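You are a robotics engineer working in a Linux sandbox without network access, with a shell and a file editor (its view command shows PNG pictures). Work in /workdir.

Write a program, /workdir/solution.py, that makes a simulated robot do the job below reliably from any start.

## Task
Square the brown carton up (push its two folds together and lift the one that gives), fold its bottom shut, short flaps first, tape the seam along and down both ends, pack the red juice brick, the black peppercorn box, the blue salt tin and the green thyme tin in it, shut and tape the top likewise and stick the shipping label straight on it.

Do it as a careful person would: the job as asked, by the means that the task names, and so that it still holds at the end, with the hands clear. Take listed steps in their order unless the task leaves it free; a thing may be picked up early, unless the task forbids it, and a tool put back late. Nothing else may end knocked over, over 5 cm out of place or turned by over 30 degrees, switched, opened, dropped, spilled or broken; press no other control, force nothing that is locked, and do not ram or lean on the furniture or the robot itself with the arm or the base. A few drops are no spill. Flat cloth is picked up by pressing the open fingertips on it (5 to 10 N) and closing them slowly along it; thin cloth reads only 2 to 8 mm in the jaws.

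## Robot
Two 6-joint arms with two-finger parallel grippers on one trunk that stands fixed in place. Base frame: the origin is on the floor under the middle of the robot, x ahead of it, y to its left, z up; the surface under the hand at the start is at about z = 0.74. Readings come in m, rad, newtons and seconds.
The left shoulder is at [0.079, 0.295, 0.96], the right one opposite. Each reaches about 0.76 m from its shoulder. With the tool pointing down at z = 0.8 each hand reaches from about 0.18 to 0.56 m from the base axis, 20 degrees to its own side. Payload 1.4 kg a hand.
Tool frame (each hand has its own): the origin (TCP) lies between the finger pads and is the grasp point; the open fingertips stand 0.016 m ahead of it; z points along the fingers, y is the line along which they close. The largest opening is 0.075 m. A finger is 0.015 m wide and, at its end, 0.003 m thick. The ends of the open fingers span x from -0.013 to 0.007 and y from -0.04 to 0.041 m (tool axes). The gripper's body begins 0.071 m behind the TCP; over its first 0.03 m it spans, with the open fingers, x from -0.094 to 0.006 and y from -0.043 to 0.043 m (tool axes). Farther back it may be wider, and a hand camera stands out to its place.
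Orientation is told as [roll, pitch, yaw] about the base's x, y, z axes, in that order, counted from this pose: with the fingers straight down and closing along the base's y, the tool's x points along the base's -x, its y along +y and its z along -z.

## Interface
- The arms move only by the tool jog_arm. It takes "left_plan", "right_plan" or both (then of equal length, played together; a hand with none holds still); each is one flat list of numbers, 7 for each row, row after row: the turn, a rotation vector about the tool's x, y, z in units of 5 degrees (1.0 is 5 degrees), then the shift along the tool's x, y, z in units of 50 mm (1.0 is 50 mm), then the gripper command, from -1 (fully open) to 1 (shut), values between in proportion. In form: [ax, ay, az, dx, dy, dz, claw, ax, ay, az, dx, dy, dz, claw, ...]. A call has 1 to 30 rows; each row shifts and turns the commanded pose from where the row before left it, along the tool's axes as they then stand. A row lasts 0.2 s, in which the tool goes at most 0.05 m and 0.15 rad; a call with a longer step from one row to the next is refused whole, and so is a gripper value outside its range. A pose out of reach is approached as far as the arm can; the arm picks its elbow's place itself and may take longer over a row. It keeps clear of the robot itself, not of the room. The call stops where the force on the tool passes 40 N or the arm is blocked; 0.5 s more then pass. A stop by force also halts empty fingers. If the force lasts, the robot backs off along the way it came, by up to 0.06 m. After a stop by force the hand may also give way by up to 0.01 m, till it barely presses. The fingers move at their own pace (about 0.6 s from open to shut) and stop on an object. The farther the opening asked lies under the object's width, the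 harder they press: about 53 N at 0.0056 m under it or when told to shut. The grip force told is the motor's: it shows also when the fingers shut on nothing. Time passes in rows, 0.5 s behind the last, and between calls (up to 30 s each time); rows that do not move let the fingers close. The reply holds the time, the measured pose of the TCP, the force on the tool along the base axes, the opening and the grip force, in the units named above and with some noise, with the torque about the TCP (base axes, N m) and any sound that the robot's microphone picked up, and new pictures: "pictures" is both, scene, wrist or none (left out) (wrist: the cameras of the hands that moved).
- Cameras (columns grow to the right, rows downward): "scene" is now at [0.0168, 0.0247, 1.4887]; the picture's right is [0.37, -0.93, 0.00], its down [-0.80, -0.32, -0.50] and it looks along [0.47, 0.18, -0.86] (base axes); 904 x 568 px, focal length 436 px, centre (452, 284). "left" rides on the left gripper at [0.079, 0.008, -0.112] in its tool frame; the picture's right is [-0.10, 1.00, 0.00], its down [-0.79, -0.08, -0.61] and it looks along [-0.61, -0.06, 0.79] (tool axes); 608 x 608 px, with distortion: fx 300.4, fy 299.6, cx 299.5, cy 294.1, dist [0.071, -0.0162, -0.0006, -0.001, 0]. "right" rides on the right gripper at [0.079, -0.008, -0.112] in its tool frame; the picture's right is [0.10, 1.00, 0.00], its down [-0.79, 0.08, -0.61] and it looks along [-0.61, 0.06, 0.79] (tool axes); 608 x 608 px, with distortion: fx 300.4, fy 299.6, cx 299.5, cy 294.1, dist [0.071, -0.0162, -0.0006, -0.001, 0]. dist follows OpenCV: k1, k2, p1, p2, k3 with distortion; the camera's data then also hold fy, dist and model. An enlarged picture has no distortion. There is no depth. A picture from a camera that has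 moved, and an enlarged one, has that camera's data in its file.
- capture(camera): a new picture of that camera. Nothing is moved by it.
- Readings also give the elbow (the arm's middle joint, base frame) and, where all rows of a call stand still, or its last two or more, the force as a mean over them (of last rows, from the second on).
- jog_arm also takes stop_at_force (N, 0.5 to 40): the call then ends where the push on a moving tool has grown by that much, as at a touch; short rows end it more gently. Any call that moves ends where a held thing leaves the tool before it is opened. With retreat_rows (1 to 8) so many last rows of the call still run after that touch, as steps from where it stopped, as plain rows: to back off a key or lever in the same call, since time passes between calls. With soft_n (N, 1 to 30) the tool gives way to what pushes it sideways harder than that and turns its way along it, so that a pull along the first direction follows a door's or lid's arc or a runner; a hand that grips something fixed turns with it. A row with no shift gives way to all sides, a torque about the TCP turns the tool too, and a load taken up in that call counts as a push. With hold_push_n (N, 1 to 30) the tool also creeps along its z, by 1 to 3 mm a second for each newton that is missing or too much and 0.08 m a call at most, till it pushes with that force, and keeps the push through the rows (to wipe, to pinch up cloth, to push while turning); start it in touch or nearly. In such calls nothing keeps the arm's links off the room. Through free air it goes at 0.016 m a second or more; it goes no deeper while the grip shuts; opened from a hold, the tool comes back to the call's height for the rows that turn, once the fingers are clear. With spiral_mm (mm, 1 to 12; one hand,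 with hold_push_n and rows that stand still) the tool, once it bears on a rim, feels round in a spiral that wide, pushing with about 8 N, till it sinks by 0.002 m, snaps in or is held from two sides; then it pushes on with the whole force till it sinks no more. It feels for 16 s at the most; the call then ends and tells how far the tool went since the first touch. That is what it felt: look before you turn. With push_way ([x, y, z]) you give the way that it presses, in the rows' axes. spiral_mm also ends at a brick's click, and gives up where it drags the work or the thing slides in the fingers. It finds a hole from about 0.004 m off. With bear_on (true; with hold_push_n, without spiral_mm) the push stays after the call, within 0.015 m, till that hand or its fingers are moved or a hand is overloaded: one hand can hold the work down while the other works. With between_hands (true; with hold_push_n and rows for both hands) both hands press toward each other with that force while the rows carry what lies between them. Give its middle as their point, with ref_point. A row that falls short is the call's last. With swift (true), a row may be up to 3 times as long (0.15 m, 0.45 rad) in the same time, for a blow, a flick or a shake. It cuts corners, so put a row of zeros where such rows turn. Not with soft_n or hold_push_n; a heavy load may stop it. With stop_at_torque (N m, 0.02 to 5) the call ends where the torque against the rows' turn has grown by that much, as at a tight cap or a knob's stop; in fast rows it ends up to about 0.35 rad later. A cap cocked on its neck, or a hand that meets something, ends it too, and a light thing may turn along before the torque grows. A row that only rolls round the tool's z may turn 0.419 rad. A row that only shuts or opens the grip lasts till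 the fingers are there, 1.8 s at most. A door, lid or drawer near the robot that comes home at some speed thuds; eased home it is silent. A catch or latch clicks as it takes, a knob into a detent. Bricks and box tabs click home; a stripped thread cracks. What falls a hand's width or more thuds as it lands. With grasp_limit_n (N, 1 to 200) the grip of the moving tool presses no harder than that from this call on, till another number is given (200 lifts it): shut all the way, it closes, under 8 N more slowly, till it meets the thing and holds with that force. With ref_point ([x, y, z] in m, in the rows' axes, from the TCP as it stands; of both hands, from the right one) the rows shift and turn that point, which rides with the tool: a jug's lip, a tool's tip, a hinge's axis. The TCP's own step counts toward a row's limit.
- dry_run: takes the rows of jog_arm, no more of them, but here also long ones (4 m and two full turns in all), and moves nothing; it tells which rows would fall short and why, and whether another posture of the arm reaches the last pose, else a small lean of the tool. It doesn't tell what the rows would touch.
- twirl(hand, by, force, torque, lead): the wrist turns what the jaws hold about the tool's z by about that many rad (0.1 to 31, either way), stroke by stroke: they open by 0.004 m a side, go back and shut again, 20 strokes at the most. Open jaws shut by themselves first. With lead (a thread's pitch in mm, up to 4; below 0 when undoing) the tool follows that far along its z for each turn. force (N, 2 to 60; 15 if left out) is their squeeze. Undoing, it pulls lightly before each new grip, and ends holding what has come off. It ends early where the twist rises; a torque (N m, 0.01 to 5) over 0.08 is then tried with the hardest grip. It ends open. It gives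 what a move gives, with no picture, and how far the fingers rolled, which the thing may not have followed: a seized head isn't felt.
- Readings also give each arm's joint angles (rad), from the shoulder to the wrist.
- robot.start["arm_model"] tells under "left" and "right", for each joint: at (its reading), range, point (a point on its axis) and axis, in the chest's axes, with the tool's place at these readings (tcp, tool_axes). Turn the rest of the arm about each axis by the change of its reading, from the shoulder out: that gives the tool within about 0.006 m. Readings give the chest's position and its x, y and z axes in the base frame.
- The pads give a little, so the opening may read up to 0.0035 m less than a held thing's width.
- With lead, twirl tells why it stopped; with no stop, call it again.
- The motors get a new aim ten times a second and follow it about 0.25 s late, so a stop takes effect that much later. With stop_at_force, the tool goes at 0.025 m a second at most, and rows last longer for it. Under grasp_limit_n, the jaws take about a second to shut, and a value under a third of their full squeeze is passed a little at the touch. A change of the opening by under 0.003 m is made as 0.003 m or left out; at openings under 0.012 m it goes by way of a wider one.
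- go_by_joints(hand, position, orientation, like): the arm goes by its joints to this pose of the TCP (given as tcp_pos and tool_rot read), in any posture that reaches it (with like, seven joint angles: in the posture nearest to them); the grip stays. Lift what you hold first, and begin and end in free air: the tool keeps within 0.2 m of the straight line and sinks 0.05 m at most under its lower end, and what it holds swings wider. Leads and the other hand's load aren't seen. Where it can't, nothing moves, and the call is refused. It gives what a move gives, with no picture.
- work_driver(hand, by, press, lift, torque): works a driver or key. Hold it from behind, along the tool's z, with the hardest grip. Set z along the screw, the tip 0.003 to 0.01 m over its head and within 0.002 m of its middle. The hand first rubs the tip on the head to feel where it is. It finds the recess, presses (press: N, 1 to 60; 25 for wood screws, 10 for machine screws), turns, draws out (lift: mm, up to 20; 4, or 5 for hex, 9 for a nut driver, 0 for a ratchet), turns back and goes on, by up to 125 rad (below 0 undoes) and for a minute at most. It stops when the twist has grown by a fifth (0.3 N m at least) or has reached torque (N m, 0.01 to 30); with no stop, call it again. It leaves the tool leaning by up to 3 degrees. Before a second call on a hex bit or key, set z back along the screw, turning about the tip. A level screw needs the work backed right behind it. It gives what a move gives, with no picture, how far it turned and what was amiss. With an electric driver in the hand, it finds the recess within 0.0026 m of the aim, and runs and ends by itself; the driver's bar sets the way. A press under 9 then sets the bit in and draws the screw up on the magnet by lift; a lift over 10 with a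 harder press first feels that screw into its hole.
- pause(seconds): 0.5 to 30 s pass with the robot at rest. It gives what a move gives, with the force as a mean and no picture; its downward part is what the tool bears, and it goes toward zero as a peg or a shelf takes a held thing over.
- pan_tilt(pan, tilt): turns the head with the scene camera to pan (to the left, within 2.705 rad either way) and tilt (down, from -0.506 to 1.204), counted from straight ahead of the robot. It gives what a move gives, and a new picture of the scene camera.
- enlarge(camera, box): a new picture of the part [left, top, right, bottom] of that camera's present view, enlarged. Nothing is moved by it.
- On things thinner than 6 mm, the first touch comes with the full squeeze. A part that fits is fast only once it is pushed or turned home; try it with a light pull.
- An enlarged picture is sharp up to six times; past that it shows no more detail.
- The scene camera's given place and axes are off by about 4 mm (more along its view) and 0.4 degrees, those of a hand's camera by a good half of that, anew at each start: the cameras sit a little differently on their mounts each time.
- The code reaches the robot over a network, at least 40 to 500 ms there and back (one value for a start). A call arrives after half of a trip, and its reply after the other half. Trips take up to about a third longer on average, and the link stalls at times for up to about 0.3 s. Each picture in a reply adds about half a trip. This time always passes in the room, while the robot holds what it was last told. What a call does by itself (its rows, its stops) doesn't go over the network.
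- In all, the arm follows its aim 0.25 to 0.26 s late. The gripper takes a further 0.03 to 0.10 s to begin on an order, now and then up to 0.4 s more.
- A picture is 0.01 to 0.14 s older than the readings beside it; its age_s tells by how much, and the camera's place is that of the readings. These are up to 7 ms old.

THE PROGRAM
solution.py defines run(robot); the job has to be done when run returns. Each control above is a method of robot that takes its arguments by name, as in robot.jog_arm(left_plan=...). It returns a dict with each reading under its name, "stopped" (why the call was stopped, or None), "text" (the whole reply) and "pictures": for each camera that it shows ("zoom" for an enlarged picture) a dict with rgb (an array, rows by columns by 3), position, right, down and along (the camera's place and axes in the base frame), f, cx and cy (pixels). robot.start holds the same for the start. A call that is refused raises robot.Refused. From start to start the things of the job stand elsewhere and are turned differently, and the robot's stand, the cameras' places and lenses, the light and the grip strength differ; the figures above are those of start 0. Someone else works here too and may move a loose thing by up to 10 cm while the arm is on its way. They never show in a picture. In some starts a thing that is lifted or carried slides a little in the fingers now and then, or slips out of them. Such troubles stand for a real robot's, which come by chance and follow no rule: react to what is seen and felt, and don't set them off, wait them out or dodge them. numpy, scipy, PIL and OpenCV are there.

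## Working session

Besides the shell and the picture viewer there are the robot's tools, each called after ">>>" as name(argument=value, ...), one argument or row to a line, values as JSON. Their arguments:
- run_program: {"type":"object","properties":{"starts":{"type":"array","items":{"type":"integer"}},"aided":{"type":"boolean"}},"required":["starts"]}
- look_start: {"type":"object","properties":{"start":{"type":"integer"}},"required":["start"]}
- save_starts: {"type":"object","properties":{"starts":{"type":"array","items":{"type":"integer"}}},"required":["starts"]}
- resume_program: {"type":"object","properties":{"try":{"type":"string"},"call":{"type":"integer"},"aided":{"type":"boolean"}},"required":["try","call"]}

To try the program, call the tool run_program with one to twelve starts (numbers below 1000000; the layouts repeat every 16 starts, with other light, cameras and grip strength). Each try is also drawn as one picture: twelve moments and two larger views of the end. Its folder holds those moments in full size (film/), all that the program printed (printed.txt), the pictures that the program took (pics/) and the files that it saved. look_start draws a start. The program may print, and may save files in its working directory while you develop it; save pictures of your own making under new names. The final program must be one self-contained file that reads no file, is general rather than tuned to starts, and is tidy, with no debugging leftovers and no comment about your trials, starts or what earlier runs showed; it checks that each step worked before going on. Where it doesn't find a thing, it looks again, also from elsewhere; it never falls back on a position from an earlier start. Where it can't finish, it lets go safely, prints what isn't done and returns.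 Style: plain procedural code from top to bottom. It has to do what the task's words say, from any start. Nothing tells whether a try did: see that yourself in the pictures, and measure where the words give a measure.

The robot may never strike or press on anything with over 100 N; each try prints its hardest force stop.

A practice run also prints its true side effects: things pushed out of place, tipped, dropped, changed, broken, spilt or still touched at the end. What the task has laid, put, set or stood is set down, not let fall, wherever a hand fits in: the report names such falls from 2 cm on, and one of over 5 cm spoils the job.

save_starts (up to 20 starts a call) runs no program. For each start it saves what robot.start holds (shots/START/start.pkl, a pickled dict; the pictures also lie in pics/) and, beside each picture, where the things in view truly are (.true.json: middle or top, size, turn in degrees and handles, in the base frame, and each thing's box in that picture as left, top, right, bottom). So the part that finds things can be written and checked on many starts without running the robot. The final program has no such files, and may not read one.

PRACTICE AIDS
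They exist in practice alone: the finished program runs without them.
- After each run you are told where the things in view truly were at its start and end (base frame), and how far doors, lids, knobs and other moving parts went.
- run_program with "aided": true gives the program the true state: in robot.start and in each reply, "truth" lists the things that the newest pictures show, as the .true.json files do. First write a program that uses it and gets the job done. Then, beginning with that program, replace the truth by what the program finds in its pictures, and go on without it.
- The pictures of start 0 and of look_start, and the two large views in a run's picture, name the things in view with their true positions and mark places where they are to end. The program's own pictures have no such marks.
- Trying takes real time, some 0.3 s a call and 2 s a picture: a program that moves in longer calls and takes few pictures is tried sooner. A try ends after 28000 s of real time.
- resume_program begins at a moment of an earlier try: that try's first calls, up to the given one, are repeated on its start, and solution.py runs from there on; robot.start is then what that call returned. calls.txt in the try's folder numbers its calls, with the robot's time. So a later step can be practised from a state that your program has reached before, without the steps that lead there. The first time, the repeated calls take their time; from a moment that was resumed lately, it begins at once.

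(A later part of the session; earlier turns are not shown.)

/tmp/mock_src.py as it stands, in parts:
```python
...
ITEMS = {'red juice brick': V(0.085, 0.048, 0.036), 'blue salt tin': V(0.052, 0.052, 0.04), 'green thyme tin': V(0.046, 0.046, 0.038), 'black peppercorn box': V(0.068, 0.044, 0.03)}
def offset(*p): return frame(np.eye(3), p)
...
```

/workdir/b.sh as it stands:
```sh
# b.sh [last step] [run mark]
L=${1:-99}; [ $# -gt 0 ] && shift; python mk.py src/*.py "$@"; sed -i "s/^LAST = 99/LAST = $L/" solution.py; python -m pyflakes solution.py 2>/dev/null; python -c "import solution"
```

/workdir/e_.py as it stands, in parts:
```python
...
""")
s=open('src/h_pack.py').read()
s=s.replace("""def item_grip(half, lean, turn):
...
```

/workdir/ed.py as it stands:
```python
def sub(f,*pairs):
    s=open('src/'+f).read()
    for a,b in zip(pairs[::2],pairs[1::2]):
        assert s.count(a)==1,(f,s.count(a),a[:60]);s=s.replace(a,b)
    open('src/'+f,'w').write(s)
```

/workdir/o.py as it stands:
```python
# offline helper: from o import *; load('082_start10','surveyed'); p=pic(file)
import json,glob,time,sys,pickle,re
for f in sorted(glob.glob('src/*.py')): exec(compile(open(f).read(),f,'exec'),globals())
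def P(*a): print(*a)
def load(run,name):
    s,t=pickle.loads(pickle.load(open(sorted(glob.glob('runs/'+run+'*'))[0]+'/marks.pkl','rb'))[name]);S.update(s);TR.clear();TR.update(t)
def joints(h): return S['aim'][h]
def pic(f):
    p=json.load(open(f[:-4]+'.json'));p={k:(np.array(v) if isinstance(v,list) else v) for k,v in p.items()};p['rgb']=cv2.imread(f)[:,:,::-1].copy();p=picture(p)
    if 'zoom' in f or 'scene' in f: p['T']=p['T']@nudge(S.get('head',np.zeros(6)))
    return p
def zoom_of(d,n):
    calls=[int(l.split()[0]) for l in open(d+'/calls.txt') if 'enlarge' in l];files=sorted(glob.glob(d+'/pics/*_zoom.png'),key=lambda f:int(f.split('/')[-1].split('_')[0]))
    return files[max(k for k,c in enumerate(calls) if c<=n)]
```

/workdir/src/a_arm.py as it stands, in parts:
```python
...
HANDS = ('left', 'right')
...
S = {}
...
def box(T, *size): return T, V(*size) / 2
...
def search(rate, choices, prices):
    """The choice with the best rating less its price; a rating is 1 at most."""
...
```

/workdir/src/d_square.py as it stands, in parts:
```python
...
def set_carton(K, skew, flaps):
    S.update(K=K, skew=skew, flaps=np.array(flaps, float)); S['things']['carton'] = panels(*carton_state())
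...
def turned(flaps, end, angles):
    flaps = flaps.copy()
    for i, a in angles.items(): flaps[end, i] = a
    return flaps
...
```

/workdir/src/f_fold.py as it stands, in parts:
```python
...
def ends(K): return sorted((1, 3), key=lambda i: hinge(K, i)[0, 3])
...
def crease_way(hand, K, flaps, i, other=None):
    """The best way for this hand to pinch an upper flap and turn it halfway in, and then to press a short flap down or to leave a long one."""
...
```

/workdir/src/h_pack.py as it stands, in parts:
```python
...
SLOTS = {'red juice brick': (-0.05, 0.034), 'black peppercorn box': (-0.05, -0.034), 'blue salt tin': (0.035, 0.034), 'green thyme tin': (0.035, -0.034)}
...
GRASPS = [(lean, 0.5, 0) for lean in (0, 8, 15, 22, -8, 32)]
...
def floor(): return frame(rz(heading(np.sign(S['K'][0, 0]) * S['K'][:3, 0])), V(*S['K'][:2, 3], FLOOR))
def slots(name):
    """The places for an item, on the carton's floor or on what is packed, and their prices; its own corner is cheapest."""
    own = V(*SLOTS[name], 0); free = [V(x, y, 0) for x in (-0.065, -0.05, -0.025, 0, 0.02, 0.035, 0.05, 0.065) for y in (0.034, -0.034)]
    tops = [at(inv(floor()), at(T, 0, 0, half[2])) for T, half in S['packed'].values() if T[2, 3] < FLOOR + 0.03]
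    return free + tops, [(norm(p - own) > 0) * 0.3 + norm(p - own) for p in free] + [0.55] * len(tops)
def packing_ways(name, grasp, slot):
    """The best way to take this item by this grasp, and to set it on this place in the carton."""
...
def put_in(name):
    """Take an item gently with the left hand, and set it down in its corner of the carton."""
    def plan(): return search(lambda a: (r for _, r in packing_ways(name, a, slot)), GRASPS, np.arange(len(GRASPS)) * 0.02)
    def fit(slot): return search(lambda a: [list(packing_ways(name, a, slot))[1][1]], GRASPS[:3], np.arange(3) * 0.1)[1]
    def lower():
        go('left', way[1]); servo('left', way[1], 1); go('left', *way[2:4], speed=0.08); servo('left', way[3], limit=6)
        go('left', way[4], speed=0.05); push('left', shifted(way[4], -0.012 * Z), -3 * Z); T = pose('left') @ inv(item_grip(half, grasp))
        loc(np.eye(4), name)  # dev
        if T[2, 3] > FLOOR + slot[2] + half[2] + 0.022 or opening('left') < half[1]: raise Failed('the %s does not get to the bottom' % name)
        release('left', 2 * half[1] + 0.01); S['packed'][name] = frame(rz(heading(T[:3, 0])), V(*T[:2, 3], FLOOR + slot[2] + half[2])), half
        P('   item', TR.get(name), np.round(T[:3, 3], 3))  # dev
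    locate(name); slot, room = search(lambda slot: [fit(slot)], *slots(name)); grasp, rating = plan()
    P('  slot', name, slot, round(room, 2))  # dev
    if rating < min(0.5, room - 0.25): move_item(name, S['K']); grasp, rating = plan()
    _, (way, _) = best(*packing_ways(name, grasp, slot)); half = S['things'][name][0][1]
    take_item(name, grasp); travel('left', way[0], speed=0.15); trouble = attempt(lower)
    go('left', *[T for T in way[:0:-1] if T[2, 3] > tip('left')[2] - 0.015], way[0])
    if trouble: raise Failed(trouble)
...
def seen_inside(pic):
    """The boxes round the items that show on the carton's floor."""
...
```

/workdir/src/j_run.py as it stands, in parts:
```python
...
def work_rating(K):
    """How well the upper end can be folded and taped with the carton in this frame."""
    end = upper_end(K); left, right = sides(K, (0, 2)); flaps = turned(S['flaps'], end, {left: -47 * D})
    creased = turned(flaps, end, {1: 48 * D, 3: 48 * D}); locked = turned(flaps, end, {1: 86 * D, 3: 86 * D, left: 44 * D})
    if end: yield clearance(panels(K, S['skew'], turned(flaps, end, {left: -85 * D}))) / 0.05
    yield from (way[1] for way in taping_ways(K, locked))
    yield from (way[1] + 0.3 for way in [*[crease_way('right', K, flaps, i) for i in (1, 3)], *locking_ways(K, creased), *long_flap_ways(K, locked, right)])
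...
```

```bash
cd /workdir; python - <<'E'
from ed import sub
sub('h_pack.py',"slot, room = search(lambda slot: [fit(slot)], *slots(name)); grasp","slot = search(lambda slot: [fit(slot) + 0.75], *slots(name))[0]; room = fit(slot); grasp")
E
sh b.sh 99; cat mm.sh; cat > t8.py <<'E'
from o import *
for run in ('102_start48','102_start51','102_start52','102_start59','101_start33','101_start38'):
    load(run,'spread');S['packed']={};rows=[r for r in pickle.load(open('/tmp/rows.pkl','rb')) if run in r[0]];S['quiet']=True;out=[]
    for k,name in enumerate(SLOTS):
        def fit(slot): return search(lambda a: [list(packing_ways(name, a, slot))[1][1]], GRASPS[:3], np.arange(3) * 0.1)[1]
        t0=time.time();slot = search(lambda slot: [fit(slot) + 0.75], *slots(name))[0];out.append('%s %s %.2f (%.1fs)'%(name[:3],np.round(slot,3),fit(slot),time.time()-t0))
        if k<len(rows): set_carton(rows[k][2],S['skew'],S['flaps']);S['packed']=seen_inside(pic(rows[k][1]))
        else: S['packed'][name]=box(floor()@offset(*slot+ITEMS[name]*Z/2),*ITEMS[name])
        S['things']['packed']=list(S['packed'].values())
    S['things'].pop('packed');S['quiet']=True;print(run,*out, 'crease', np.round([crease_way(h,S['K'],S['flaps'],ends(S['K'])[0])[1] for h in HANDS],2))
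E
python t8.py
```

```text
# mm.sh mark last run... : mock runs, two at a time, one line each
m=$1; l=$2; shift; shift
printf '%s\n' "$@" | OMP_NUM_THREADS=1 OPENBLAS_NUM_THREADS=1 xargs -P2 -I{} sh -c "python mock.py {} $m $l > /tmp/mock_{}.txt 2>&1"
for r in "$@"; do echo "$r: $(sed 's/  */ /g; s/\[ /[/g; s/ \]/]/g' /tmp/mock_$r.txt | grep -v ^Stopped | tr '\n' '|' | cut -c1-${W:-900})"; done
102_start48 red [-0.05   0.034  0.   ] 0.84 (0.5s) bla [-0.05  -0.034  0.   ] 0.64 (1.5s) blu [ 0.035 -0.034  0.   ] 0.41 (1.7s) gre [-0.005  0.033  0.036] 1.00 (6.6s) crease [-86.57   0.77]
102_start51 red [-0.05   0.034  0.   ] 0.84 (0.6s) bla [ 0.02  -0.034  0.   ] 0.93 (3.8s) blu [0.035 0.034 0.   ] 0.30 (0.2s) gre [-0.065 -0.034  0.   ] 0.44 (5.6s) crease [-83.74  -0.6 ]
102_start52 red [-0.05   0.034  0.   ] 0.90 (0.7s) bla [-0.05  -0.034  0.   ] 0.31 (1.7s) blu [0.035 0.034 0.   ] 0.98 (0.4s) gre [ 0.035 -0.034  0.   ] 0.35 (0.7s) crease [-86.61   0.83]
102_start59 red [-0.05   0.034  0.   ] 0.84 (0.6s) bla [-0.05  -0.034  0.   ] 0.21 (1.6s) blu [0.035 0.034 0.   ] 0.98 (0.4s) gre [ 0.035 -0.034  0.   ] 0.08 (0.6s) crease [-87.4    0.81]
101_start33 red [-0.05   0.034  0.   ] 0.84 (0.4s) bla [-0.05  -0.034  0.   ] 0.50 (1.5s) blu [0.035 0.034 0.   ] 0.43 (0.2s) gre [ 0.035 -0.034  0.   ] 0.35 (0.4s) crease [-89.02   0.54]
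101_start38 red [-0.05   0.034  0.   ] 0.40 (0.6s) bla [-0.05  -0.034  0.   ] 0.56 (1.3s) blu [0.035 0.034 0.   ] 0.28 (0.2s) gre [ 0.035 -0.034  0.   ] 0.65 (0.4s) crease [-88.15   0.57]
```

```bash
cd /workdir; python - <<'E'
from ed import sub
sub('j_run.py',"flaps = turned(S['flaps'], end, {left: -47 * D})","flaps = turned(S['flaps'], end, {left: -47 * D, ends(K)[0]: -52 * D * end})")
E
sh b.sh 99
```

```text
(no output)
```

>>> run_program(
  starts=[64,65,67,68,69,70,71,75,76,77,78,79],
  aided=true,
)

```text
start 64: the program ran to its end; ended at 546 s after 333 calls; force stops 0; side effects: none; picture: runs/103_start64/film.png
truly, at the start (base frame, m): brown carton middle [0.449, -0.025, 0.742], turned -124.0 degrees; red juice brick middle [0.367, 0.168, 0.758], turned -97.0 degrees; brown carton inside top [0.41, 0.001, 0.818], turned -124.0 degrees; black peppercorn box middle [0.488, 0.368, 0.755], turned 29.0 degrees; blue salt tin middle [0.378, 0.344, 0.76], turned 135.0 degrees; green thyme tin middle [0.45, 0.18, 0.759], turned -50.0 degrees; shipping label middle [0.592, 0.208, 0.815], turned -95.0 degrees; brown carton back bottom flap middle [0.289, -0.098, 0.751], turned to 0.0 degrees (shut 90.0, open 0.0); brown carton right bottom flap middle [0.276, -0.125, 0.744], turned to -0.0 degrees (shut 90.0, open 0.0); brown carton back wall middle [0.365, -0.149, 0.751], turned to 178.0 degrees (shut 90.0, open 0.0); brown carton front bottom flap middle [0.373, 0.026, 0.742], turned to 0.0 degrees (shut 90.0, open 0.0); brown carton left bottom flap middle [0.394, 0.049, 0.748], turned to 0.0 degrees (shut 90.0, open 0.0); brown carton left wall middle [0.466, 0.0, 0.748], turned to 2.0 degrees (shut 90.0, open 0.0); brown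 carton back top flap middle [0.441, -0.2, 0.751], turned to 0.0 degrees (shut 90.0, open 0.0); brown carton front top flap middle [0.525, -0.076, 0.742], turned to 0.0 degrees (shut 90.0, open 0.0); brown carton left top flap middle [0.538, -0.049, 0.748], turned to 0.0 degrees (shut 90.0, open 0.0)
truly, at the end (base frame, m): brown carton middle [0.376, -0.04, 0.869], turned -21.0 degrees; red juice brick middle [0.309, 0.254, 0.758], turned -11.0 degrees; brown carton inside top [0.403, 0.032, 0.916], turned -21.0 degrees; black peppercorn box middle [0.53, 0.357, 0.755], turned 41.0 degrees; blue salt tin middle [0.378, 0.344, 0.76], turned 135.0 degrees; green thyme tin middle [0.466, 0.254, 0.759], turned -57.0 degrees; shipping label middle [0.592, 0.208, 0.815], turned -95.0 degrees; brown carton back bottom flap middle [0.448, 0.126, 0.949], turned to -46.2 degrees (shut 90.0, open 0.0); brown carton left bottom flap middle [0.33, 0.058, 0.947], turned to 40.3 degrees (shut 90.0, open 0.0); brown carton left wall middle [0.307, 0.068, 0.869], turned to 86.6 degrees (shut 90.0, open 0.0); brown carton back wall middle [0.438, 0.101, 0.869], turned to 93.4 degrees (shut 90.0, open 0.0); brown carton front bottom flap middle [0.376, -0.041, 0.96], turned to -1.5 degrees (shut 90.0, open 0.0); brown carton right bottom flap middle [0.507, -0.007, 0.956], turned to 0.5 degrees (shut 90.0, open 0.0); purple shallot pot middle [0.3, -0.57, 0.76], turned 90.0 degrees; blue thyme pot middle [0.375, -0.57, 0.76], turned 90.0 degrees; brown carton left top flap middle [0.307, 0.068, 0.782], turned to -0.2 degrees (shut 90.0, open 0.0)
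truly, parts that move: brown carton back bottom flap turns from 90 (shut) to 0 (open) degrees: 0 at the start, -87.3 to 0.4 on the way, -46.2 at the end; brown carton right bottom flap turns from 90 (shut) to 0 (open) degrees: -0 at the start, -0 to 0.5 on the way, 0.5 at the end; brown carton back wall turns from 90 (shut) to 0 (open) degrees: 178 at the start, 45 to 178 on the way, 93.4 at the end; brown carton front bottom flap turns from 90 (shut) to 0 (open) degrees: 0 at the start, -1.8 to 0 on the way, -1.5 at the end; brown carton left bottom flap turns from 90 (shut) to 0 (open) degrees: 0 at the start, -0.2 to 76.6 on the way, 40.3 at the end; brown carton left wall turns from 90 (shut) to 0 (open) degrees: 2 at the start, 2 to 135 on the way, 86.6 at the end; brown carton back top flap turns from 90 (shut) to 0 (open) degrees: 0 at the start, -0.8 to 2.1 on the way, 1.4 at the end; brown carton front top flap turns from 90 (shut) to 0 (open) degrees: 0 at the start, -0.1 to 3.6 on the way, -0.1 at the end
Stopped, as the flap is not in the hand. Not done: folding the bottom, taping the bottom, turning the carton over, packing, folding the top, taping the top, sticking the label on, putting the gun back.

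start 65: the program ran to its end; ended at 1709 s after 1056 calls; force stops 0; side effects: none; picture: runs/103_start65/film.png
truly, at the start (base frame, m): brown carton middle [0.413, 0.04, 0.742], turned -105.0 degrees; red juice brick middle [0.348, 0.387, 0.758], turned 56.0 degrees; brown carton inside top [0.368, 0.053, 0.818], turned -105.0 degrees; black peppercorn box middle [0.453, 0.229, 0.755], turned -18.0 degrees; blue salt tin middle [0.536, 0.399, 0.76], turned -25.0 degrees; green thyme tin middle [0.343, 0.261, 0.759], turned 39.0 degrees; shipping label middle [0.557, 0.246, 0.815], turned -96.0 degrees; brown carton back bottom flap middle [0.286, -0.081, 0.751], turned to 0.0 degrees (shut 90.0, open 0.0); brown carton front bottom flap middle [0.325, 0.064, 0.742], turned to 0.0 degrees (shut 90.0, open 0.0); brown carton back wall middle [0.375, -0.104, 0.751], turned to 178.0 degrees (shut 90.0, open 0.0); brown carton left bottom flap middle [0.337, 0.092, 0.748], turned to 0.0 degrees (shut 90.0, open 0.0); brown carton left wall middle [0.421, 0.07, 0.748], turned to 2.0 degrees (shut 90.0, open 0.0); brown carton back top flap middle [0.463, -0.128, 0.751], turned to 0.0 degrees (shut 90.0, open 0.0); brown carton front top flap middle [0.502, 0.017, 0.742], turned to 0.0 degrees (shut 90.0, open 0.0); brown carton left top flap middle [0.506, 0.047, 0.748], turned to 0.0 degrees (shut 90.0, open 0.0); label feeder middle [0.583, 0.244, 0.777], turned -96.0 degrees
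truly, at the end (base frame, m): brown carton middle [0.472, 0.025, 0.795], turned -33.0 degrees; green thyme tin middle [0.44, -0.081, 0.766], turned 21.0 degrees; shipping label middle [0.459, -0.022, 0.85], turned -122.0 degrees; red tape gun middle [0.413, -0.329, 0.769], turned 11.0 degrees; purple shallot pot middle [0.3, -0.52, 0.76], turned 90.0 degrees; blue thyme pot middle [0.375, -0.52, 0.76], turned 90.0 degrees
truly, parts that move: brown carton back bottom flap turns from 90 (shut) to 0 (open) degrees: 0 at the start, -87.6 to 90.3 on the way, 90 at the end; brown carton front bottom flap turns from 90 (shut) to 0 (open) degrees: 0 at the start, -1.7 to 90.3 on the way, 90 at the end; brown carton back wall turns from 90 (shut) to 0 (open) degrees: 178 at the start, 45 to 178 on the way, 91.2 at the end; brown carton left bottom flap turns from 90 (shut) to 0 (open) degrees: 0 at the start, 0 to 104.2 on the way, 89.7 at the end; brown carton left wall turns from 90 (shut) to 0 (open) degrees: 2 at the start, 2 to 135 on the way, 88.8 at the end; brown carton back top flap turns from 90 (shut) to 0 (open) degrees: 0 at the start, -1.9 to 90.3 on the way, 90.2 at the end; brown carton front top flap turns from 90 (shut) to 0 (open) degrees: 0 at the start, -95.3 to 90.3 on the way, 90.2 at the end; brown carton left top flap turns from 90 (shut) to 0 (open) degrees: 0 at the start, -110.3 to 105.3 on the way, 89.9 at the end

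start 67: the program ran to its end; ended at 1673 s after 899 calls; force stops 0; side effects: none; picture: runs/103_start67/film.png
truly, at the start (base frame, m): brown carton middle [0.394, -0.03, 0.742], turned 7.0 degrees; red juice brick middle [0.422, 0.218, 0.758], turned 29.0 degrees; brown carton inside top [0.399, -0.077, 0.818], turned 7.0 degrees; black peppercorn box middle [0.312, 0.229, 0.755], turned -145.0 degrees; blue salt tin middle [0.491, 0.33, 0.76], turned -139.0 degrees; green thyme tin middle [0.337, 0.319, 0.759], turned -91.0 degrees; shipping label middle [0.535, 0.189, 0.815], turned -89.0 degrees; brown carton left wall middle [0.364, -0.034, 0.748], turned to 2.0 degrees (shut 90.0, open 0.0); brown carton left bottom flap middle [0.374, -0.121, 0.748], turned to 0.0 degrees (shut 90.0, open 0.0); brown carton front bottom flap middle [0.404, -0.121, 0.742], turned to 0.0 degrees (shut 90.0, open 0.0); brown carton left top flap middle [0.354, 0.053, 0.748], turned to 0.0 degrees (shut 90.0, open 0.0); brown carton front top flap middle [0.383, 0.06, 0.742], turned to 0.0 degrees (shut 90.0, open 0.0); label feeder middle [0.561, 0.189, 0.777], turned -89.0 degrees; brown carton back wall middle [0.543, -0.013, 0.751], turned to 178.0 degrees (shut 90.0, open 0.0); brown carton back top flap middle [0.532, 0.078, 0.751], turned to 0.0 degrees (shut 90.0, open 0.0); brown carton back bottom flap middle [0.553, -0.104, 0.751], turned to 0.0 degrees (shut 90.0, open 0.0)
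truly, at the end (base frame, m): brown carton middle [0.501, 0.037, 0.795], turned -26.0 degrees; green thyme tin middle [0.486, -0.073, 0.766], turned -115.0 degrees; shipping label middle [0.484, -0.001, 0.85], turned -116.0 degrees; red tape gun middle [0.45, -0.279, 0.769], turned 7.0 degrees; purple shallot pot middle [0.3, -0.57, 0.76], turned 90.0 degrees
truly, parts that move: brown carton left wall turns from 90 (shut) to 0 (open) degrees: 2 at the start, 2 to 135 on the way, 89.8 at the end; brown carton left bottom flap turns from 90 (shut) to 0 (open) degrees: 0 at the start, 0 to 105.6 on the way, 89.7 at the end; brown carton front bottom flap turns from 90 (shut) to 0 (open) degrees: 0 at the start, -2.1 to 90.3 on the way, 90 at the end; brown carton left top flap turns from 90 (shut) to 0 (open) degrees: 0 at the start, -111.3 to 110.1 on the way, 89.9 at the end; brown carton front top flap turns from 90 (shut) to 0 (open) degrees: 0 at the start, -94.5 to 90.3 on the way, 90.2 at the end; brown carton back wall turns from 90 (shut) to 0 (open) degrees: 178 at the start, 45 to 178 on the way, 90.2 at the end; brown carton back top flap turns from 90 (shut) to 0 (open) degrees: 0 at the start, -3.6 to 90.3 on the way, 90.2 at the end; brown carton back bottom flap turns from 90 (shut) to 0 (open) degrees: 0 at the start, -87.6 to 90.3 on the way, 90 at the end

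start 68: the program ran to its end; ended at 1650 s after 1017 calls; force stops 0; side effects: none; picture: runs/103_start68/film.png
truly, at the start (base frame, m): brown carton middle [0.459, 0.058, 0.742], turned -111.0 degrees; red juice brick middle [0.337, 0.388, 0.758], turned 155.0 degrees; brown carton inside top [0.415, 0.075, 0.818], turned -111.0 degrees; black peppercorn box middle [0.408, 0.307, 0.755], turned 179.0 degrees; blue salt tin middle [0.515, 0.23, 0.76], turned -92.0 degrees; green thyme tin middle [0.543, 0.374, 0.759], turned 81.0 degrees; shipping label middle [0.619, 0.225, 0.815], turned -108.0 degrees; brown carton back bottom flap middle [0.32, -0.049, 0.751], turned to 0.0 degrees (shut 90.0, open 0.0); brown carton front bottom flap middle [0.374, 0.091, 0.742], turned to 0.0 degrees (shut 90.0, open 0.0); brown carton back wall middle [0.406, -0.082, 0.751], turned to 178.0 degrees (shut 90.0, open 0.0); brown carton left bottom flap middle [0.389, 0.118, 0.748], turned to 0.0 degrees (shut 90.0, open 0.0); brown carton left wall middle [0.47, 0.086, 0.748], turned to 2.0 degrees (shut 90.0, open 0.0); brown carton back top flap middle [0.491, -0.114, 0.751], turned to 0.0 degrees (shut 90.0, open 0.0); brown carton front top flap middle [0.545, 0.026, 0.742], turned to 0.0 degrees (shut 90.0, open 0.0); brown carton left top flap middle [0.552, 0.055, 0.748], turned to 0.0 degrees (shut 90.0, open 0.0); label feeder middle [0.644, 0.217, 0.777], turned -108.0 degrees
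truly, at the end (base frame, m): brown carton middle [0.494, 0.067, 0.795], turned -33.0 degrees; green thyme tin middle [0.472, -0.045, 0.766], turned 48.0 degrees; shipping label middle [0.482, 0.017, 0.85], turned -123.0 degrees; purple shallot pot middle [0.35, -0.52, 0.76], turned 90.0 degrees; blue thyme pot middle [0.425, -0.52, 0.76], turned 90.0 degrees; red tape gun middle [0.478, -0.292, 0.769], turned 13.0 degrees; green chives pot middle [0.35, -0.595, 0.76], turned 90.0 degrees
truly, parts that move: brown carton back bottom flap turns from 90 (shut) to 0 (open) degrees: 0 at the start, -87.8 to 90.3 on the way, 90 at the end; brown carton front bottom flap turns from 90 (shut) to 0 (open) degrees: 0 at the start, -6.4 to 90.3 on the way, 90 at the end; brown carton back wall turns from 90 (shut) to 0 (open) degrees: 178 at the start, 45 to 178 on the way, 91.2 at the end; brown carton left bottom flap turns from 90 (shut) to 0 (open) degrees: 0 at the start, 0 to 102.2 on the way, 89.7 at the end; brown carton left wall turns from 90 (shut) to 0 (open) degrees: 2 at the start, 2 to 135 on the way, 88.8 at the end; brown carton back top flap turns from 90 (shut) to 0 (open) degrees: 0 at the start, -0.6 to 90.3 on the way, 90.2 at the end; brown carton front top flap turns from 90 (shut) to 0 (open) degrees: 0 at the start, -93.7 to 90.3 on the way, 90.3 at the end; brown carton left top flap turns from 90 (shut) to 0 (open) degrees: 0 at the start, -110.4 to 107.1 on the way, 89.9 at the end

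start 69: the program ran to its end; ended at 1790 s after 950 calls; force stops 0; side effects: none; picture: runs/103_start69/film.png
truly, at the start (base frame, m): brown carton middle [0.355, 0.0, 0.742], turned -90.0 degrees; red juice brick middle [0.269, 0.156, 0.758], turned -179.0 degrees; brown carton inside top [0.308, 0.0, 0.818], turned -90.0 degrees; black peppercorn box middle [0.411, 0.278, 0.755], turned 103.0 degrees; blue salt tin middle [0.408, 0.142, 0.76], turned 12.0 degrees; green thyme tin middle [0.258, 0.366, 0.759], turned -17.0 degrees; shipping label middle [0.5, 0.2, 0.815], turned -90.0 degrees; brown carton left bottom flap middle [0.268, 0.03, 0.748], turned to 0.0 degrees (shut 90.0, open 0.0); brown carton front bottom flap middle [0.264, 0.0, 0.742], turned to 0.0 degrees (shut 90.0, open 0.0); brown carton left wall middle [0.355, 0.03, 0.748], turned to 2.0 degrees (shut 90.0, open 0.0); brown carton back bottom flap middle [0.264, -0.15, 0.751], turned to 0.0 degrees (shut 90.0, open 0.0); brown carton back wall middle [0.355, -0.15, 0.751], turned to 178.0 degrees (shut 90.0, open 0.0); brown carton left top flap middle [0.442, 0.03, 0.748], turned to 0.0 degrees (shut 90.0, open 0.0); brown carton front top flap middle [0.446, 0.0, 0.742], turned to 0.0 degrees (shut 90.0, open 0.0); brown carton back top flap middle [0.446, -0.15, 0.751], turned to 0.0 degrees (shut 90.0, open 0.0); label feeder middle [0.526, 0.2, 0.777], turned -90.0 degrees
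truly, at the end (base frame, m): brown carton middle [0.474, 0.043, 0.795], turned -27.0 degrees; green thyme tin middle [0.458, -0.069, 0.766], turned -126.0 degrees; shipping label middle [0.464, -0.006, 0.85], turned -117.0 degrees; red tape gun middle [0.402, -0.38, 0.769], turned 10.0 degrees; blue thyme pot middle [0.325, -0.57, 0.76], turned 90.0 degrees; purple shallot pot middle [0.25, -0.57, 0.76], turned 90.0 degrees
truly, parts that move: brown carton left bottom flap turns from 90 (shut) to 0 (open) degrees: 0 at the start, -0.1 to 104.9 on the way, 89.7 at the end; brown carton front bottom flap turns from 90 (shut) to 0 (open) degrees: 0 at the start, -1.8 to 90.3 on the way, 90 at the end; brown carton left wall turns from 90 (shut) to 0 (open) degrees: 2 at the start, 2 to 135 on the way, 89.9 at the end; brown carton back bottom flap turns from 90 (shut) to 0 (open) degrees: 0 at the start, -87.4 to 90.3 on the way, 90 at the end; brown carton back wall turns from 90 (shut) to 0 (open) degrees: 178 at the start, 45 to 178 on the way, 90.1 at the end; brown carton left top flap turns from 90 (shut) to 0 (open) degrees: 0 at the start, -116.7 to 106.4 on the way, 89.9 at the end; brown carton front top flap turns from 90 (shut) to 0 (open) degrees: 0 at the start, -94.3 to 90.3 on the way, 90.2 at the end; brown carton back top flap turns from 90 (shut) to 0 (open) degrees: 0 at the start, -1.7 to 90.3 on the way, 90.2 at the end

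start 70: the program ran to its end; ended at 1871 s after 1101 calls; force stops 0; side effects: none; picture: runs/103_start70/film.png
truly, at the start (base frame, m): brown carton middle [0.505, 0.1, 0.742], turned -90.0 degrees; red juice brick middle [0.398, 0.269, 0.758], turned 2.0 degrees; brown carton inside top [0.458, 0.1, 0.818], turned -90.0 degrees; black peppercorn box middle [0.41, 0.37, 0.755], turned 0.0 degrees; blue salt tin middle [0.594, 0.443, 0.76], turned -133.0 degrees; green thyme tin middle [0.488, 0.39, 0.759], turned -179.0 degrees; shipping label middle [0.65, 0.3, 0.815], turned -90.0 degrees; brown carton back bottom flap middle [0.414, -0.05, 0.751], turned to 0.0 degrees (shut 90.0, open 0.0); brown carton front bottom flap middle [0.414, 0.1, 0.742], turned to 0.0 degrees (shut 90.0, open 0.0); brown carton left bottom flap middle [0.418, 0.13, 0.748], turned to 0.0 degrees (shut 90.0, open 0.0); brown carton right bottom flap middle [0.418, -0.08, 0.744], turned to -0.0 degrees (shut 90.0, open 0.0); brown carton back wall middle [0.505, -0.05, 0.751], turned to 178.0 degrees (shut 90.0, open 0.0); brown carton left wall middle [0.505, 0.13, 0.748], turned to 2.0 degrees (shut 90.0, open 0.0); brown carton back top flap middle [0.596, -0.05, 0.751], turned to 0.0 degrees (shut 90.0, open 0.0); brown carton front top flap middle [0.596, 0.1, 0.742], turned to 0.0 degrees (shut 90.0, open 0.0); brown carton left top flap middle [0.592, 0.13, 0.748], turned to 0.0 degrees (shut 90.0, open 0.0)
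truly, at the end (base frame, m): brown carton middle [0.48, 0.046, 0.795], turned -30.0 degrees; green thyme tin middle [0.45, -0.062, 0.765], turned 159.0 degrees; shipping label middle [0.65, 0.3, 0.815], turned -90.0 degrees; purple shallot pot middle [0.4, -0.47, 0.76], turned 90.0 degrees; blue thyme pot middle [0.475, -0.47, 0.76], turned 90.0 degrees; green chives pot middle [0.4, -0.545, 0.76], turned 90.0 degrees
truly, parts that move: brown carton back bottom flap turns from 90 (shut) to 0 (open) degrees: 0 at the start, -87.5 to 90.3 on the way, 90 at the end; brown carton front bottom flap turns from 90 (shut) to 0 (open) degrees: 0 at the start, -1.7 to 90.3 on the way, 90 at the end; brown carton left bottom flap turns from 90 (shut) to 0 (open) degrees: 0 at the start, 0 to 103 on the way, 89.7 at the end; brown carton right bottom flap turns from 90 (shut) to 0 (open) degrees: -0 at the start, -0.1 to 96.6 on the way, 89.7 at the end; brown carton back wall turns from 90 (shut) to 0 (open) degrees: 178 at the start, 45 to 178 on the way, 92.3 at the end; brown carton left wall turns from 90 (shut) to 0 (open) degrees: 2 at the start, 2 to 135 on the way, 87.7 at the end; brown carton back top flap turns from 90 (shut) to 0 (open) degrees: 0 at the start, -2.5 to 90.3 on the way, 90.3 at the end; brown carton front top flap turns from 90 (shut) to 0 (open) degrees: 0 at the start, -94.3 to 90.3 on the way, 90.3 at the end
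Stopped, as the check after it failed. Not done: taping the top, sticking the label on, putting the gun back.

start 71: the program ran to its end; ended at 34 s after 23 calls; force stops 0; side effects: none; picture: runs/103_start71/film.png
truly, at the start (base frame, m): brown carton middle [0.391, -0.005, 0.742], turned -87.0 degrees; red juice brick middle [0.307, 0.318, 0.758], turned 68.0 degrees; brown carton inside top [0.344, -0.008, 0.818], turned -87.0 degrees; black peppercorn box middle [0.524, 0.302, 0.755], turned 74.0 degrees; blue salt tin middle [0.318, 0.199, 0.76], turned 167.0 degrees; green thyme tin middle [0.189, 0.181, 0.759], turned -144.0 degrees; shipping label middle [0.549, 0.15, 0.815], turned -92.0 degrees; brown carton front bottom flap middle [0.3, -0.01, 0.742], turned to 0.0 degrees (shut 90.0, open 0.0); brown carton left bottom flap middle [0.302, 0.02, 0.748], turned to 0.0 degrees (shut 90.0, open 0.0); brown carton back bottom flap middle [0.307, -0.16, 0.751], turned to 0.0 degrees (shut 90.0, open 0.0); brown carton left wall middle [0.39, 0.025, 0.748], turned to 2.0 degrees (shut 90.0, open 0.0); brown carton back wall middle [0.398, -0.155, 0.751], turned to 178.0 degrees (shut 90.0, open 0.0); brown carton left top flap middle [0.477, 0.029, 0.748], turned to 0.0 degrees (shut 90.0, open 0.0); brown carton front top flap middle [0.482, -0.001, 0.742], turned to 0.0 degrees (shut 90.0, open 0.0); label feeder middle [0.575, 0.149, 0.777], turned -92.0 degrees; brown carton back top flap middle [0.489, -0.151, 0.751], turned to 0.0 degrees (shut 90.0, open 0.0)
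truly, at the end (base frame, m): brown carton middle [0.391, -0.005, 0.742], turned -87.0 degrees; red juice brick middle [0.307, 0.318, 0.758], turned 68.0 degrees; brown carton inside top [0.344, -0.008, 0.818], turned -87.0 degrees; black peppercorn box middle [0.524, 0.302, 0.755], turned 74.0 degrees; blue salt tin middle [0.318, 0.199, 0.76], turned 167.0 degrees; green thyme tin middle [0.189, 0.181, 0.759], turned -144.0 degrees; shipping label middle [0.549, 0.15, 0.815], turned -92.0 degrees
truly, parts that move: brown carton front bottom flap turns from 90 (shut) to 0 (open) degrees: 0 at the start, 0 to 0 on the way, 0 at the end; brown carton left bottom flap turns from 90 (shut) to 0 (open) degrees: 0 at the start, 0 to 0 on the way, 0 at the end; brown carton back bottom flap turns from 90 (shut) to 0 (open) degrees: 0 at the start, 0 to 0 on the way, 0 at the end; brown carton left wall turns from 90 (shut) to 0 (open) degrees: 2 at the start, 2 to 2 on the way, 2 at the end; brown carton back wall turns from 90 (shut) to 0 (open) degrees: 178 at the start, 178 to 178 on the way, 178 at the end; brown carton left top flap turns from 90 (shut) to 0 (open) degrees: 0 at the start, 0 to 0 on the way, 0 at the end; brown carton front top flap turns from 90 (shut) to 0 (open) degrees: 0 at the start, 0 to 0 on the way, 0 at the end; brown carton back top flap turns from 90 (shut) to 0 (open) degrees: 0 at the start, 0 to 0 on the way, 0 at the end
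Stopped, as the table is not to be seen. Not done: finding the things, making room, squaring the carton up, standing it bottom up, folding the bottom, taping the bottom, turning the carton over, packing, folding the top, taping the top, sticking the label on, putting the gun back.

start 75: the program ran to its end; ended at 443 s after 275 calls; force stops 0; side effects: none; picture: runs/103_start75/film.png
truly, at the start (base frame, m): brown carton middle [0.405, 0.05, 0.742], turned -90.0 degrees; red juice brick middle [0.497, 0.362, 0.758], turned -11.0 degrees; brown carton inside top [0.358, 0.05, 0.818], turned -90.0 degrees; black peppercorn box middle [0.27, 0.383, 0.755], turned 103.0 degrees; blue salt tin middle [0.415, 0.213, 0.76], turned -22.0 degrees; green thyme tin middle [0.334, 0.237, 0.759], turned -35.0 degrees; shipping label middle [0.55, 0.25, 0.815], turned -90.0 degrees; brown carton front bottom flap middle [0.314, 0.05, 0.742], turned to 0.0 degrees (shut 90.0, open 0.0); brown carton left bottom flap middle [0.318, 0.08, 0.748], turned to 0.0 degrees (shut 90.0, open 0.0); brown carton back bottom flap middle [0.314, -0.1, 0.751], turned to 0.0 degrees (shut 90.0, open 0.0); brown carton left wall middle [0.405, 0.08, 0.748], turned to 2.0 degrees (shut 90.0, open 0.0); brown carton back wall middle [0.405, -0.1, 0.751], turned to 178.0 degrees (shut 90.0, open 0.0); brown carton left top flap middle [0.492, 0.08, 0.748], turned to 0.0 degrees (shut 90.0, open 0.0); brown carton front top flap middle [0.496, 0.05, 0.742], turned to 0.0 degrees (shut 90.0, open 0.0); brown carton back top flap middle [0.496, -0.1, 0.751], turned to 0.0 degrees (shut 90.0, open 0.0); label feeder middle [0.576, 0.25, 0.777], turned -90.0 degrees
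truly, at the end (base frame, m): brown carton middle [0.361, -0.093, 0.869], turned -26.0 degrees; red juice brick middle [0.497, 0.362, 0.758], turned -11.0 degrees; brown carton inside top [0.395, -0.024, 0.916], turned -26.0 degrees; black peppercorn box middle [0.27, 0.383, 0.755], turned 103.0 degrees; blue salt tin middle [0.415, 0.213, 0.76], turned -22.0 degrees; green thyme tin middle [0.334, 0.237, 0.759], turned -35.0 degrees; shipping label middle [0.55, 0.25, 0.815], turned -90.0 degrees; brown carton front bottom flap middle [0.36, -0.094, 0.96], turned to -1.5 degrees (shut 90.0, open 0.0); brown carton right bottom flap middle [0.494, -0.072, 0.956], turned to 0.1 degrees (shut 90.0, open 0.0); purple shallot pot middle [0.3, -0.52, 0.76], turned 90.0 degrees; blue thyme pot middle [0.375, -0.52, 0.76], turned 90.0 degrees; brown carton back bottom flap middle [0.446, 0.067, 0.949], turned to -45.4 degrees (shut 90.0, open 0.0); brown carton left bottom flap middle [0.327, 0.008, 0.943], turned to 49.4 degrees (shut 90.0, open 0.0); black vinegar pot middle [0.45, -0.52, 0.76], turned 90.0 degrees; green chives pot middle [0.3, -0.595, 0.76], turned 90.0 degrees
truly, parts that move: brown carton front bottom flap turns from 90 (shut) to 0 (open) degrees: 0 at the start, -1.7 to 0 on the way, -1.5 at the end; brown carton left bottom flap turns from 90 (shut) to 0 (open) degrees: 0 at the start, 0 to 97.6 on the way, 49.4 at the end; brown carton back bottom flap turns from 90 (shut) to 0 (open) degrees: 0 at the start, -88.3 to 0.5 on the way, -45.4 at the end; brown carton left wall turns from 90 (shut) to 0 (open) degrees: 2 at the start, 2 to 135 on the way, 87.2 at the end; brown carton back wall turns from 90 (shut) to 0 (open) degrees: 178 at the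 start, 45 to 178 on the way, 92.8 at the end; brown carton left top flap turns from 90 (shut) to 0 (open) degrees: 0 at the start, -0.1 to 0 on the way, -0.1 at the end; brown carton front top flap turns from 90 (shut) to 0 (open) degrees: 0 at the start, 0 to 3.5 on the way, 1 at the end; brown carton back top flap turns from 90 (shut) to 0 (open) degrees: 0 at the start, -1.3 to 0.9 on the way, 0.9 at the end
Stopped, as the flap is not in the hand. Not done: folding the bottom, taping the bottom, turning the carton over, packing, folding the top, taping the top, sticking the label on, putting the gun back.

start 76: the program ran to its end; ended at 668 s after 435 calls; force stops 0; side effects: none; picture: runs/103_start76/film.png
truly, at the start (base frame, m): brown carton middle [0.452, 0.05, 0.742], turned -108.0 degrees; red juice brick middle [0.296, 0.224, 0.758], turned -56.0 degrees; brown carton inside top [0.408, 0.065, 0.818], turned -108.0 degrees; black peppercorn box middle [0.304, 0.352, 0.755], turned -86.0 degrees; blue salt tin middle [0.446, 0.219, 0.76], turned 30.0 degrees; green thyme tin middle [0.404, 0.384, 0.759], turned -115.0 degrees; shipping label middle [0.531, 0.364, 0.815], turned -115.0 degrees; brown carton back bottom flap middle [0.318, -0.063, 0.751], turned to 0.0 degrees (shut 90.0, open 0.0); brown carton front bottom flap middle [0.366, 0.079, 0.742], turned to 0.0 degrees (shut 90.0, open 0.0); brown carton left bottom flap middle [0.379, 0.106, 0.748], turned to 0.0 degrees (shut 90.0, open 0.0); brown carton back wall middle [0.405, -0.092, 0.751], turned to 178.0 degrees (shut 90.0, open 0.0); brown carton left wall middle [0.462, 0.079, 0.748], turned to 2.0 degrees (shut 90.0, open 0.0); label feeder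 middle [0.554, 0.353, 0.777], turned -115.0 degrees; brown carton back top flap middle [0.492, -0.121, 0.751], turned to 0.0 degrees (shut 90.0, open 0.0); brown carton front top flap middle [0.539, 0.021, 0.742], turned to 0.0 degrees (shut 90.0, open 0.0); brown carton left top flap middle [0.545, 0.051, 0.748], turned to 0.0 degrees (shut 90.0, open 0.0)
truly, at the end (base frame, m): brown carton middle [0.38, -0.108, 0.869], turned -30.0 degrees; red juice brick middle [0.296, 0.224, 0.758], turned -56.0 degrees; brown carton inside top [0.418, -0.041, 0.916], turned -30.0 degrees; black peppercorn box middle [0.304, 0.352, 0.755], turned -86.0 degrees; blue salt tin middle [0.446, 0.219, 0.76], turned 30.0 degrees; green thyme tin middle [0.404, 0.384, 0.759], turned -115.0 degrees; shipping label middle [0.531, 0.364, 0.815], turned -115.0 degrees; brown carton front bottom flap middle [0.38, -0.108, 0.96], turned to -1.4 degrees (shut 90.0, open 0.0); brown carton right bottom flap middle [0.492, -0.081, 0.945], turned to 46.0 degrees (shut 90.0, open 0.0); brown carton back bottom flap middle [0.477, 0.045, 0.949], turned to -46.1 degrees (shut 90.0, open 0.0); purple shallot pot middle [0.3, -0.52, 0.76], turned 90.0 degrees; blue thyme pot middle [0.375, -0.52, 0.76], turned 90.0 degrees; brown carton left bottom flap middle [0.353, -0.006, 0.944], turned to 48.3 degrees (shut 90.0, open 0.0); black vinegar pot middle [0.45, -0.52, 0.76], turned 90.0 degrees; label feeder middle [0.554, 0.353, 0.777], turned -115.0 degrees
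truly, parts that move: brown carton back bottom flap turns from 90 (shut) to 0 (open) degrees: 0 at the start, -86.6 to 0 on the way, -46.1 at the end; brown carton front bottom flap turns from 90 (shut) to 0 (open) degrees: 0 at the start, -6.1 to 0.2 on the way, -1.4 at the end; brown carton left bottom flap turns from 90 (shut) to 0 (open) degrees: 0 at the start, 0 to 95.5 on the way, 48.3 at the end; brown carton back wall turns from 90 (shut) to 0 (open) degrees: 178 at the start, 45 to 178 on the way, 93.6 at the end; brown carton left wall turns from 90 (shut) to 0 (open) degrees: 2 at the start, 2 to 135 on the way, 86.4 at the end; brown carton back top flap turns from 90 (shut) to 0 (open) degrees: 0 at the start, -1.2 to 1.6 on the way, 1.4 at the end; brown carton front top flap turns from 90 (shut) to 0 (open) degrees: 0 at the start, -2.4 to 1.9 on the way, -1.4 at the end; brown carton left top flap turns from 90 (shut) to 0 (open) degrees: 0 at the start, -0.1 to 0 on the way, -0.1 at the end
Stopped, as the flap is not in the hand. Not done: folding the bottom, taping the bottom, turning the carton over, packing, folding the top, taping the top, sticking the label on, putting the gun back.

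start 77: the program ran to its end; ended at 855 s after 468 calls; force stops 0; side effects: none; picture: runs/103_start77/film.png
truly, at the start (base frame, m): brown carton middle [0.393, -0.04, 0.742], turned -73.0 degrees; red juice brick middle [0.337, 0.263, 0.758], turned -95.0 degrees; brown carton inside top [0.348, -0.054, 0.818], turned -73.0 degrees; black peppercorn box middle [0.447, 0.246, 0.755], turned -175.0 degrees; blue salt tin middle [0.377, 0.166, 0.76], turned 11.0 degrees; green thyme tin middle [0.439, 0.327, 0.759], turned -46.0 degrees; shipping label middle [0.55, 0.195, 0.815], turned -100.0 degrees; brown carton left bottom flap middle [0.301, -0.036, 0.748], turned to 0.0 degrees (shut 90.0, open 0.0); brown carton front bottom flap middle [0.306, -0.066, 0.742], turned to 0.0 degrees (shut 90.0, open 0.0); brown carton left wall middle [0.385, -0.011, 0.748], turned to 2.0 degrees (shut 90.0, open 0.0); brown carton back bottom flap middle [0.349, -0.21, 0.751], turned to 0.0 degrees (shut 90.0, open 0.0); brown carton left top flap middle [0.469, 0.013, 0.748], turned to 0.0 degrees (shut 90.0, open 0.0); brown carton back wall middle [0.436, -0.184, 0.751], turned to 178.0 degrees (shut 90.0, open 0.0); brown carton front top flap middle [0.481, -0.014, 0.742], turned to 0.0 degrees (shut 90.0, open 0.0); brown carton back top flap middle [0.524, -0.158, 0.751], turned to 0.0 degrees (shut 90.0, open 0.0); label feeder middle [0.576, 0.19, 0.777], turned -100.0 degrees
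truly, at the end (base frame, m): brown carton middle [0.368, -0.077, 0.869], turned -26.0 degrees; red juice brick middle [0.337, 0.263, 0.758], turned -95.0 degrees; brown carton inside top [0.401, -0.008, 0.916], turned -26.0 degrees; black peppercorn box middle [0.447, 0.246, 0.755], turned -175.0 degrees; blue salt tin middle [0.313, 0.13, 0.76], turned -124.0 degrees; green thyme tin middle [0.439, 0.327, 0.759], turned -46.0 degrees; shipping label middle [0.55, 0.195, 0.815], turned -100.0 degrees; brown carton front bottom flap middle [0.367, -0.078, 0.96], turned to -1.5 degrees (shut 90.0, open 0.0); red tape gun middle [0.381, -0.45, 0.769], turned 16.0 degrees; brown carton right bottom flap middle [0.501, -0.056, 0.956], turned to 0.0 degrees (shut 90.0, open 0.0); purple shallot pot middle [0.3, -0.57, 0.76], turned 90.0 degrees; blue thyme pot middle [0.375, -0.57, 0.76], turned 90.0 degrees; brown carton left bottom flap middle [0.334, 0.024, 0.943], turned to 49.6 degrees (shut 90.0, open 0.0); brown carton back bottom flap middle [0.453, 0.082, 0.95], turned to -44.2 degrees (shut 90.0, open 0.0)
truly, parts that move: brown carton left bottom flap turns from 90 (shut) to 0 (open) degrees: 0 at the start, -9.9 to 96.3 on the way, 49.6 at the end; brown carton front bottom flap turns from 90 (shut) to 0 (open) degrees: 0 at the start, -2.4 to 0.4 on the way, -1.5 at the end; brown carton left wall turns from 90 (shut) to 0 (open) degrees: 2 at the start, 2 to 135 on the way, 87.2 at the end; brown carton back bottom flap turns from 90 (shut) to 0 (open) degrees: 0 at the start, -87.1 to 0.5 on the way, -44.2 at the end; brown carton left top flap turns from 90 (shut) to 0 (open) degrees: 0 at the start, -0.3 to 0 on the way, -0 at the end; brown carton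 back wall turns from 90 (shut) to 0 (open) degrees: 178 at the start, 45 to 178 on the way, 92.8 at the end; brown carton front top flap turns from 90 (shut) to 0 (open) degrees: 0 at the start, 0 to 2.7 on the way, 1 at the end; brown carton back top flap turns from 90 (shut) to 0 (open) degrees: 0 at the start, -1.2 to 1 on the way, 1 at the end
Stopped, as the flap is not in the hand. Not done: folding the bottom, taping the bottom, turning the carton over, packing, folding the top, taping the top, sticking the label on, putting the gun back.

start 78: the program ran to its end; ended at 2007 s after 1018 calls; force stops 0; side effects: none; picture: runs/103_start78/film.png
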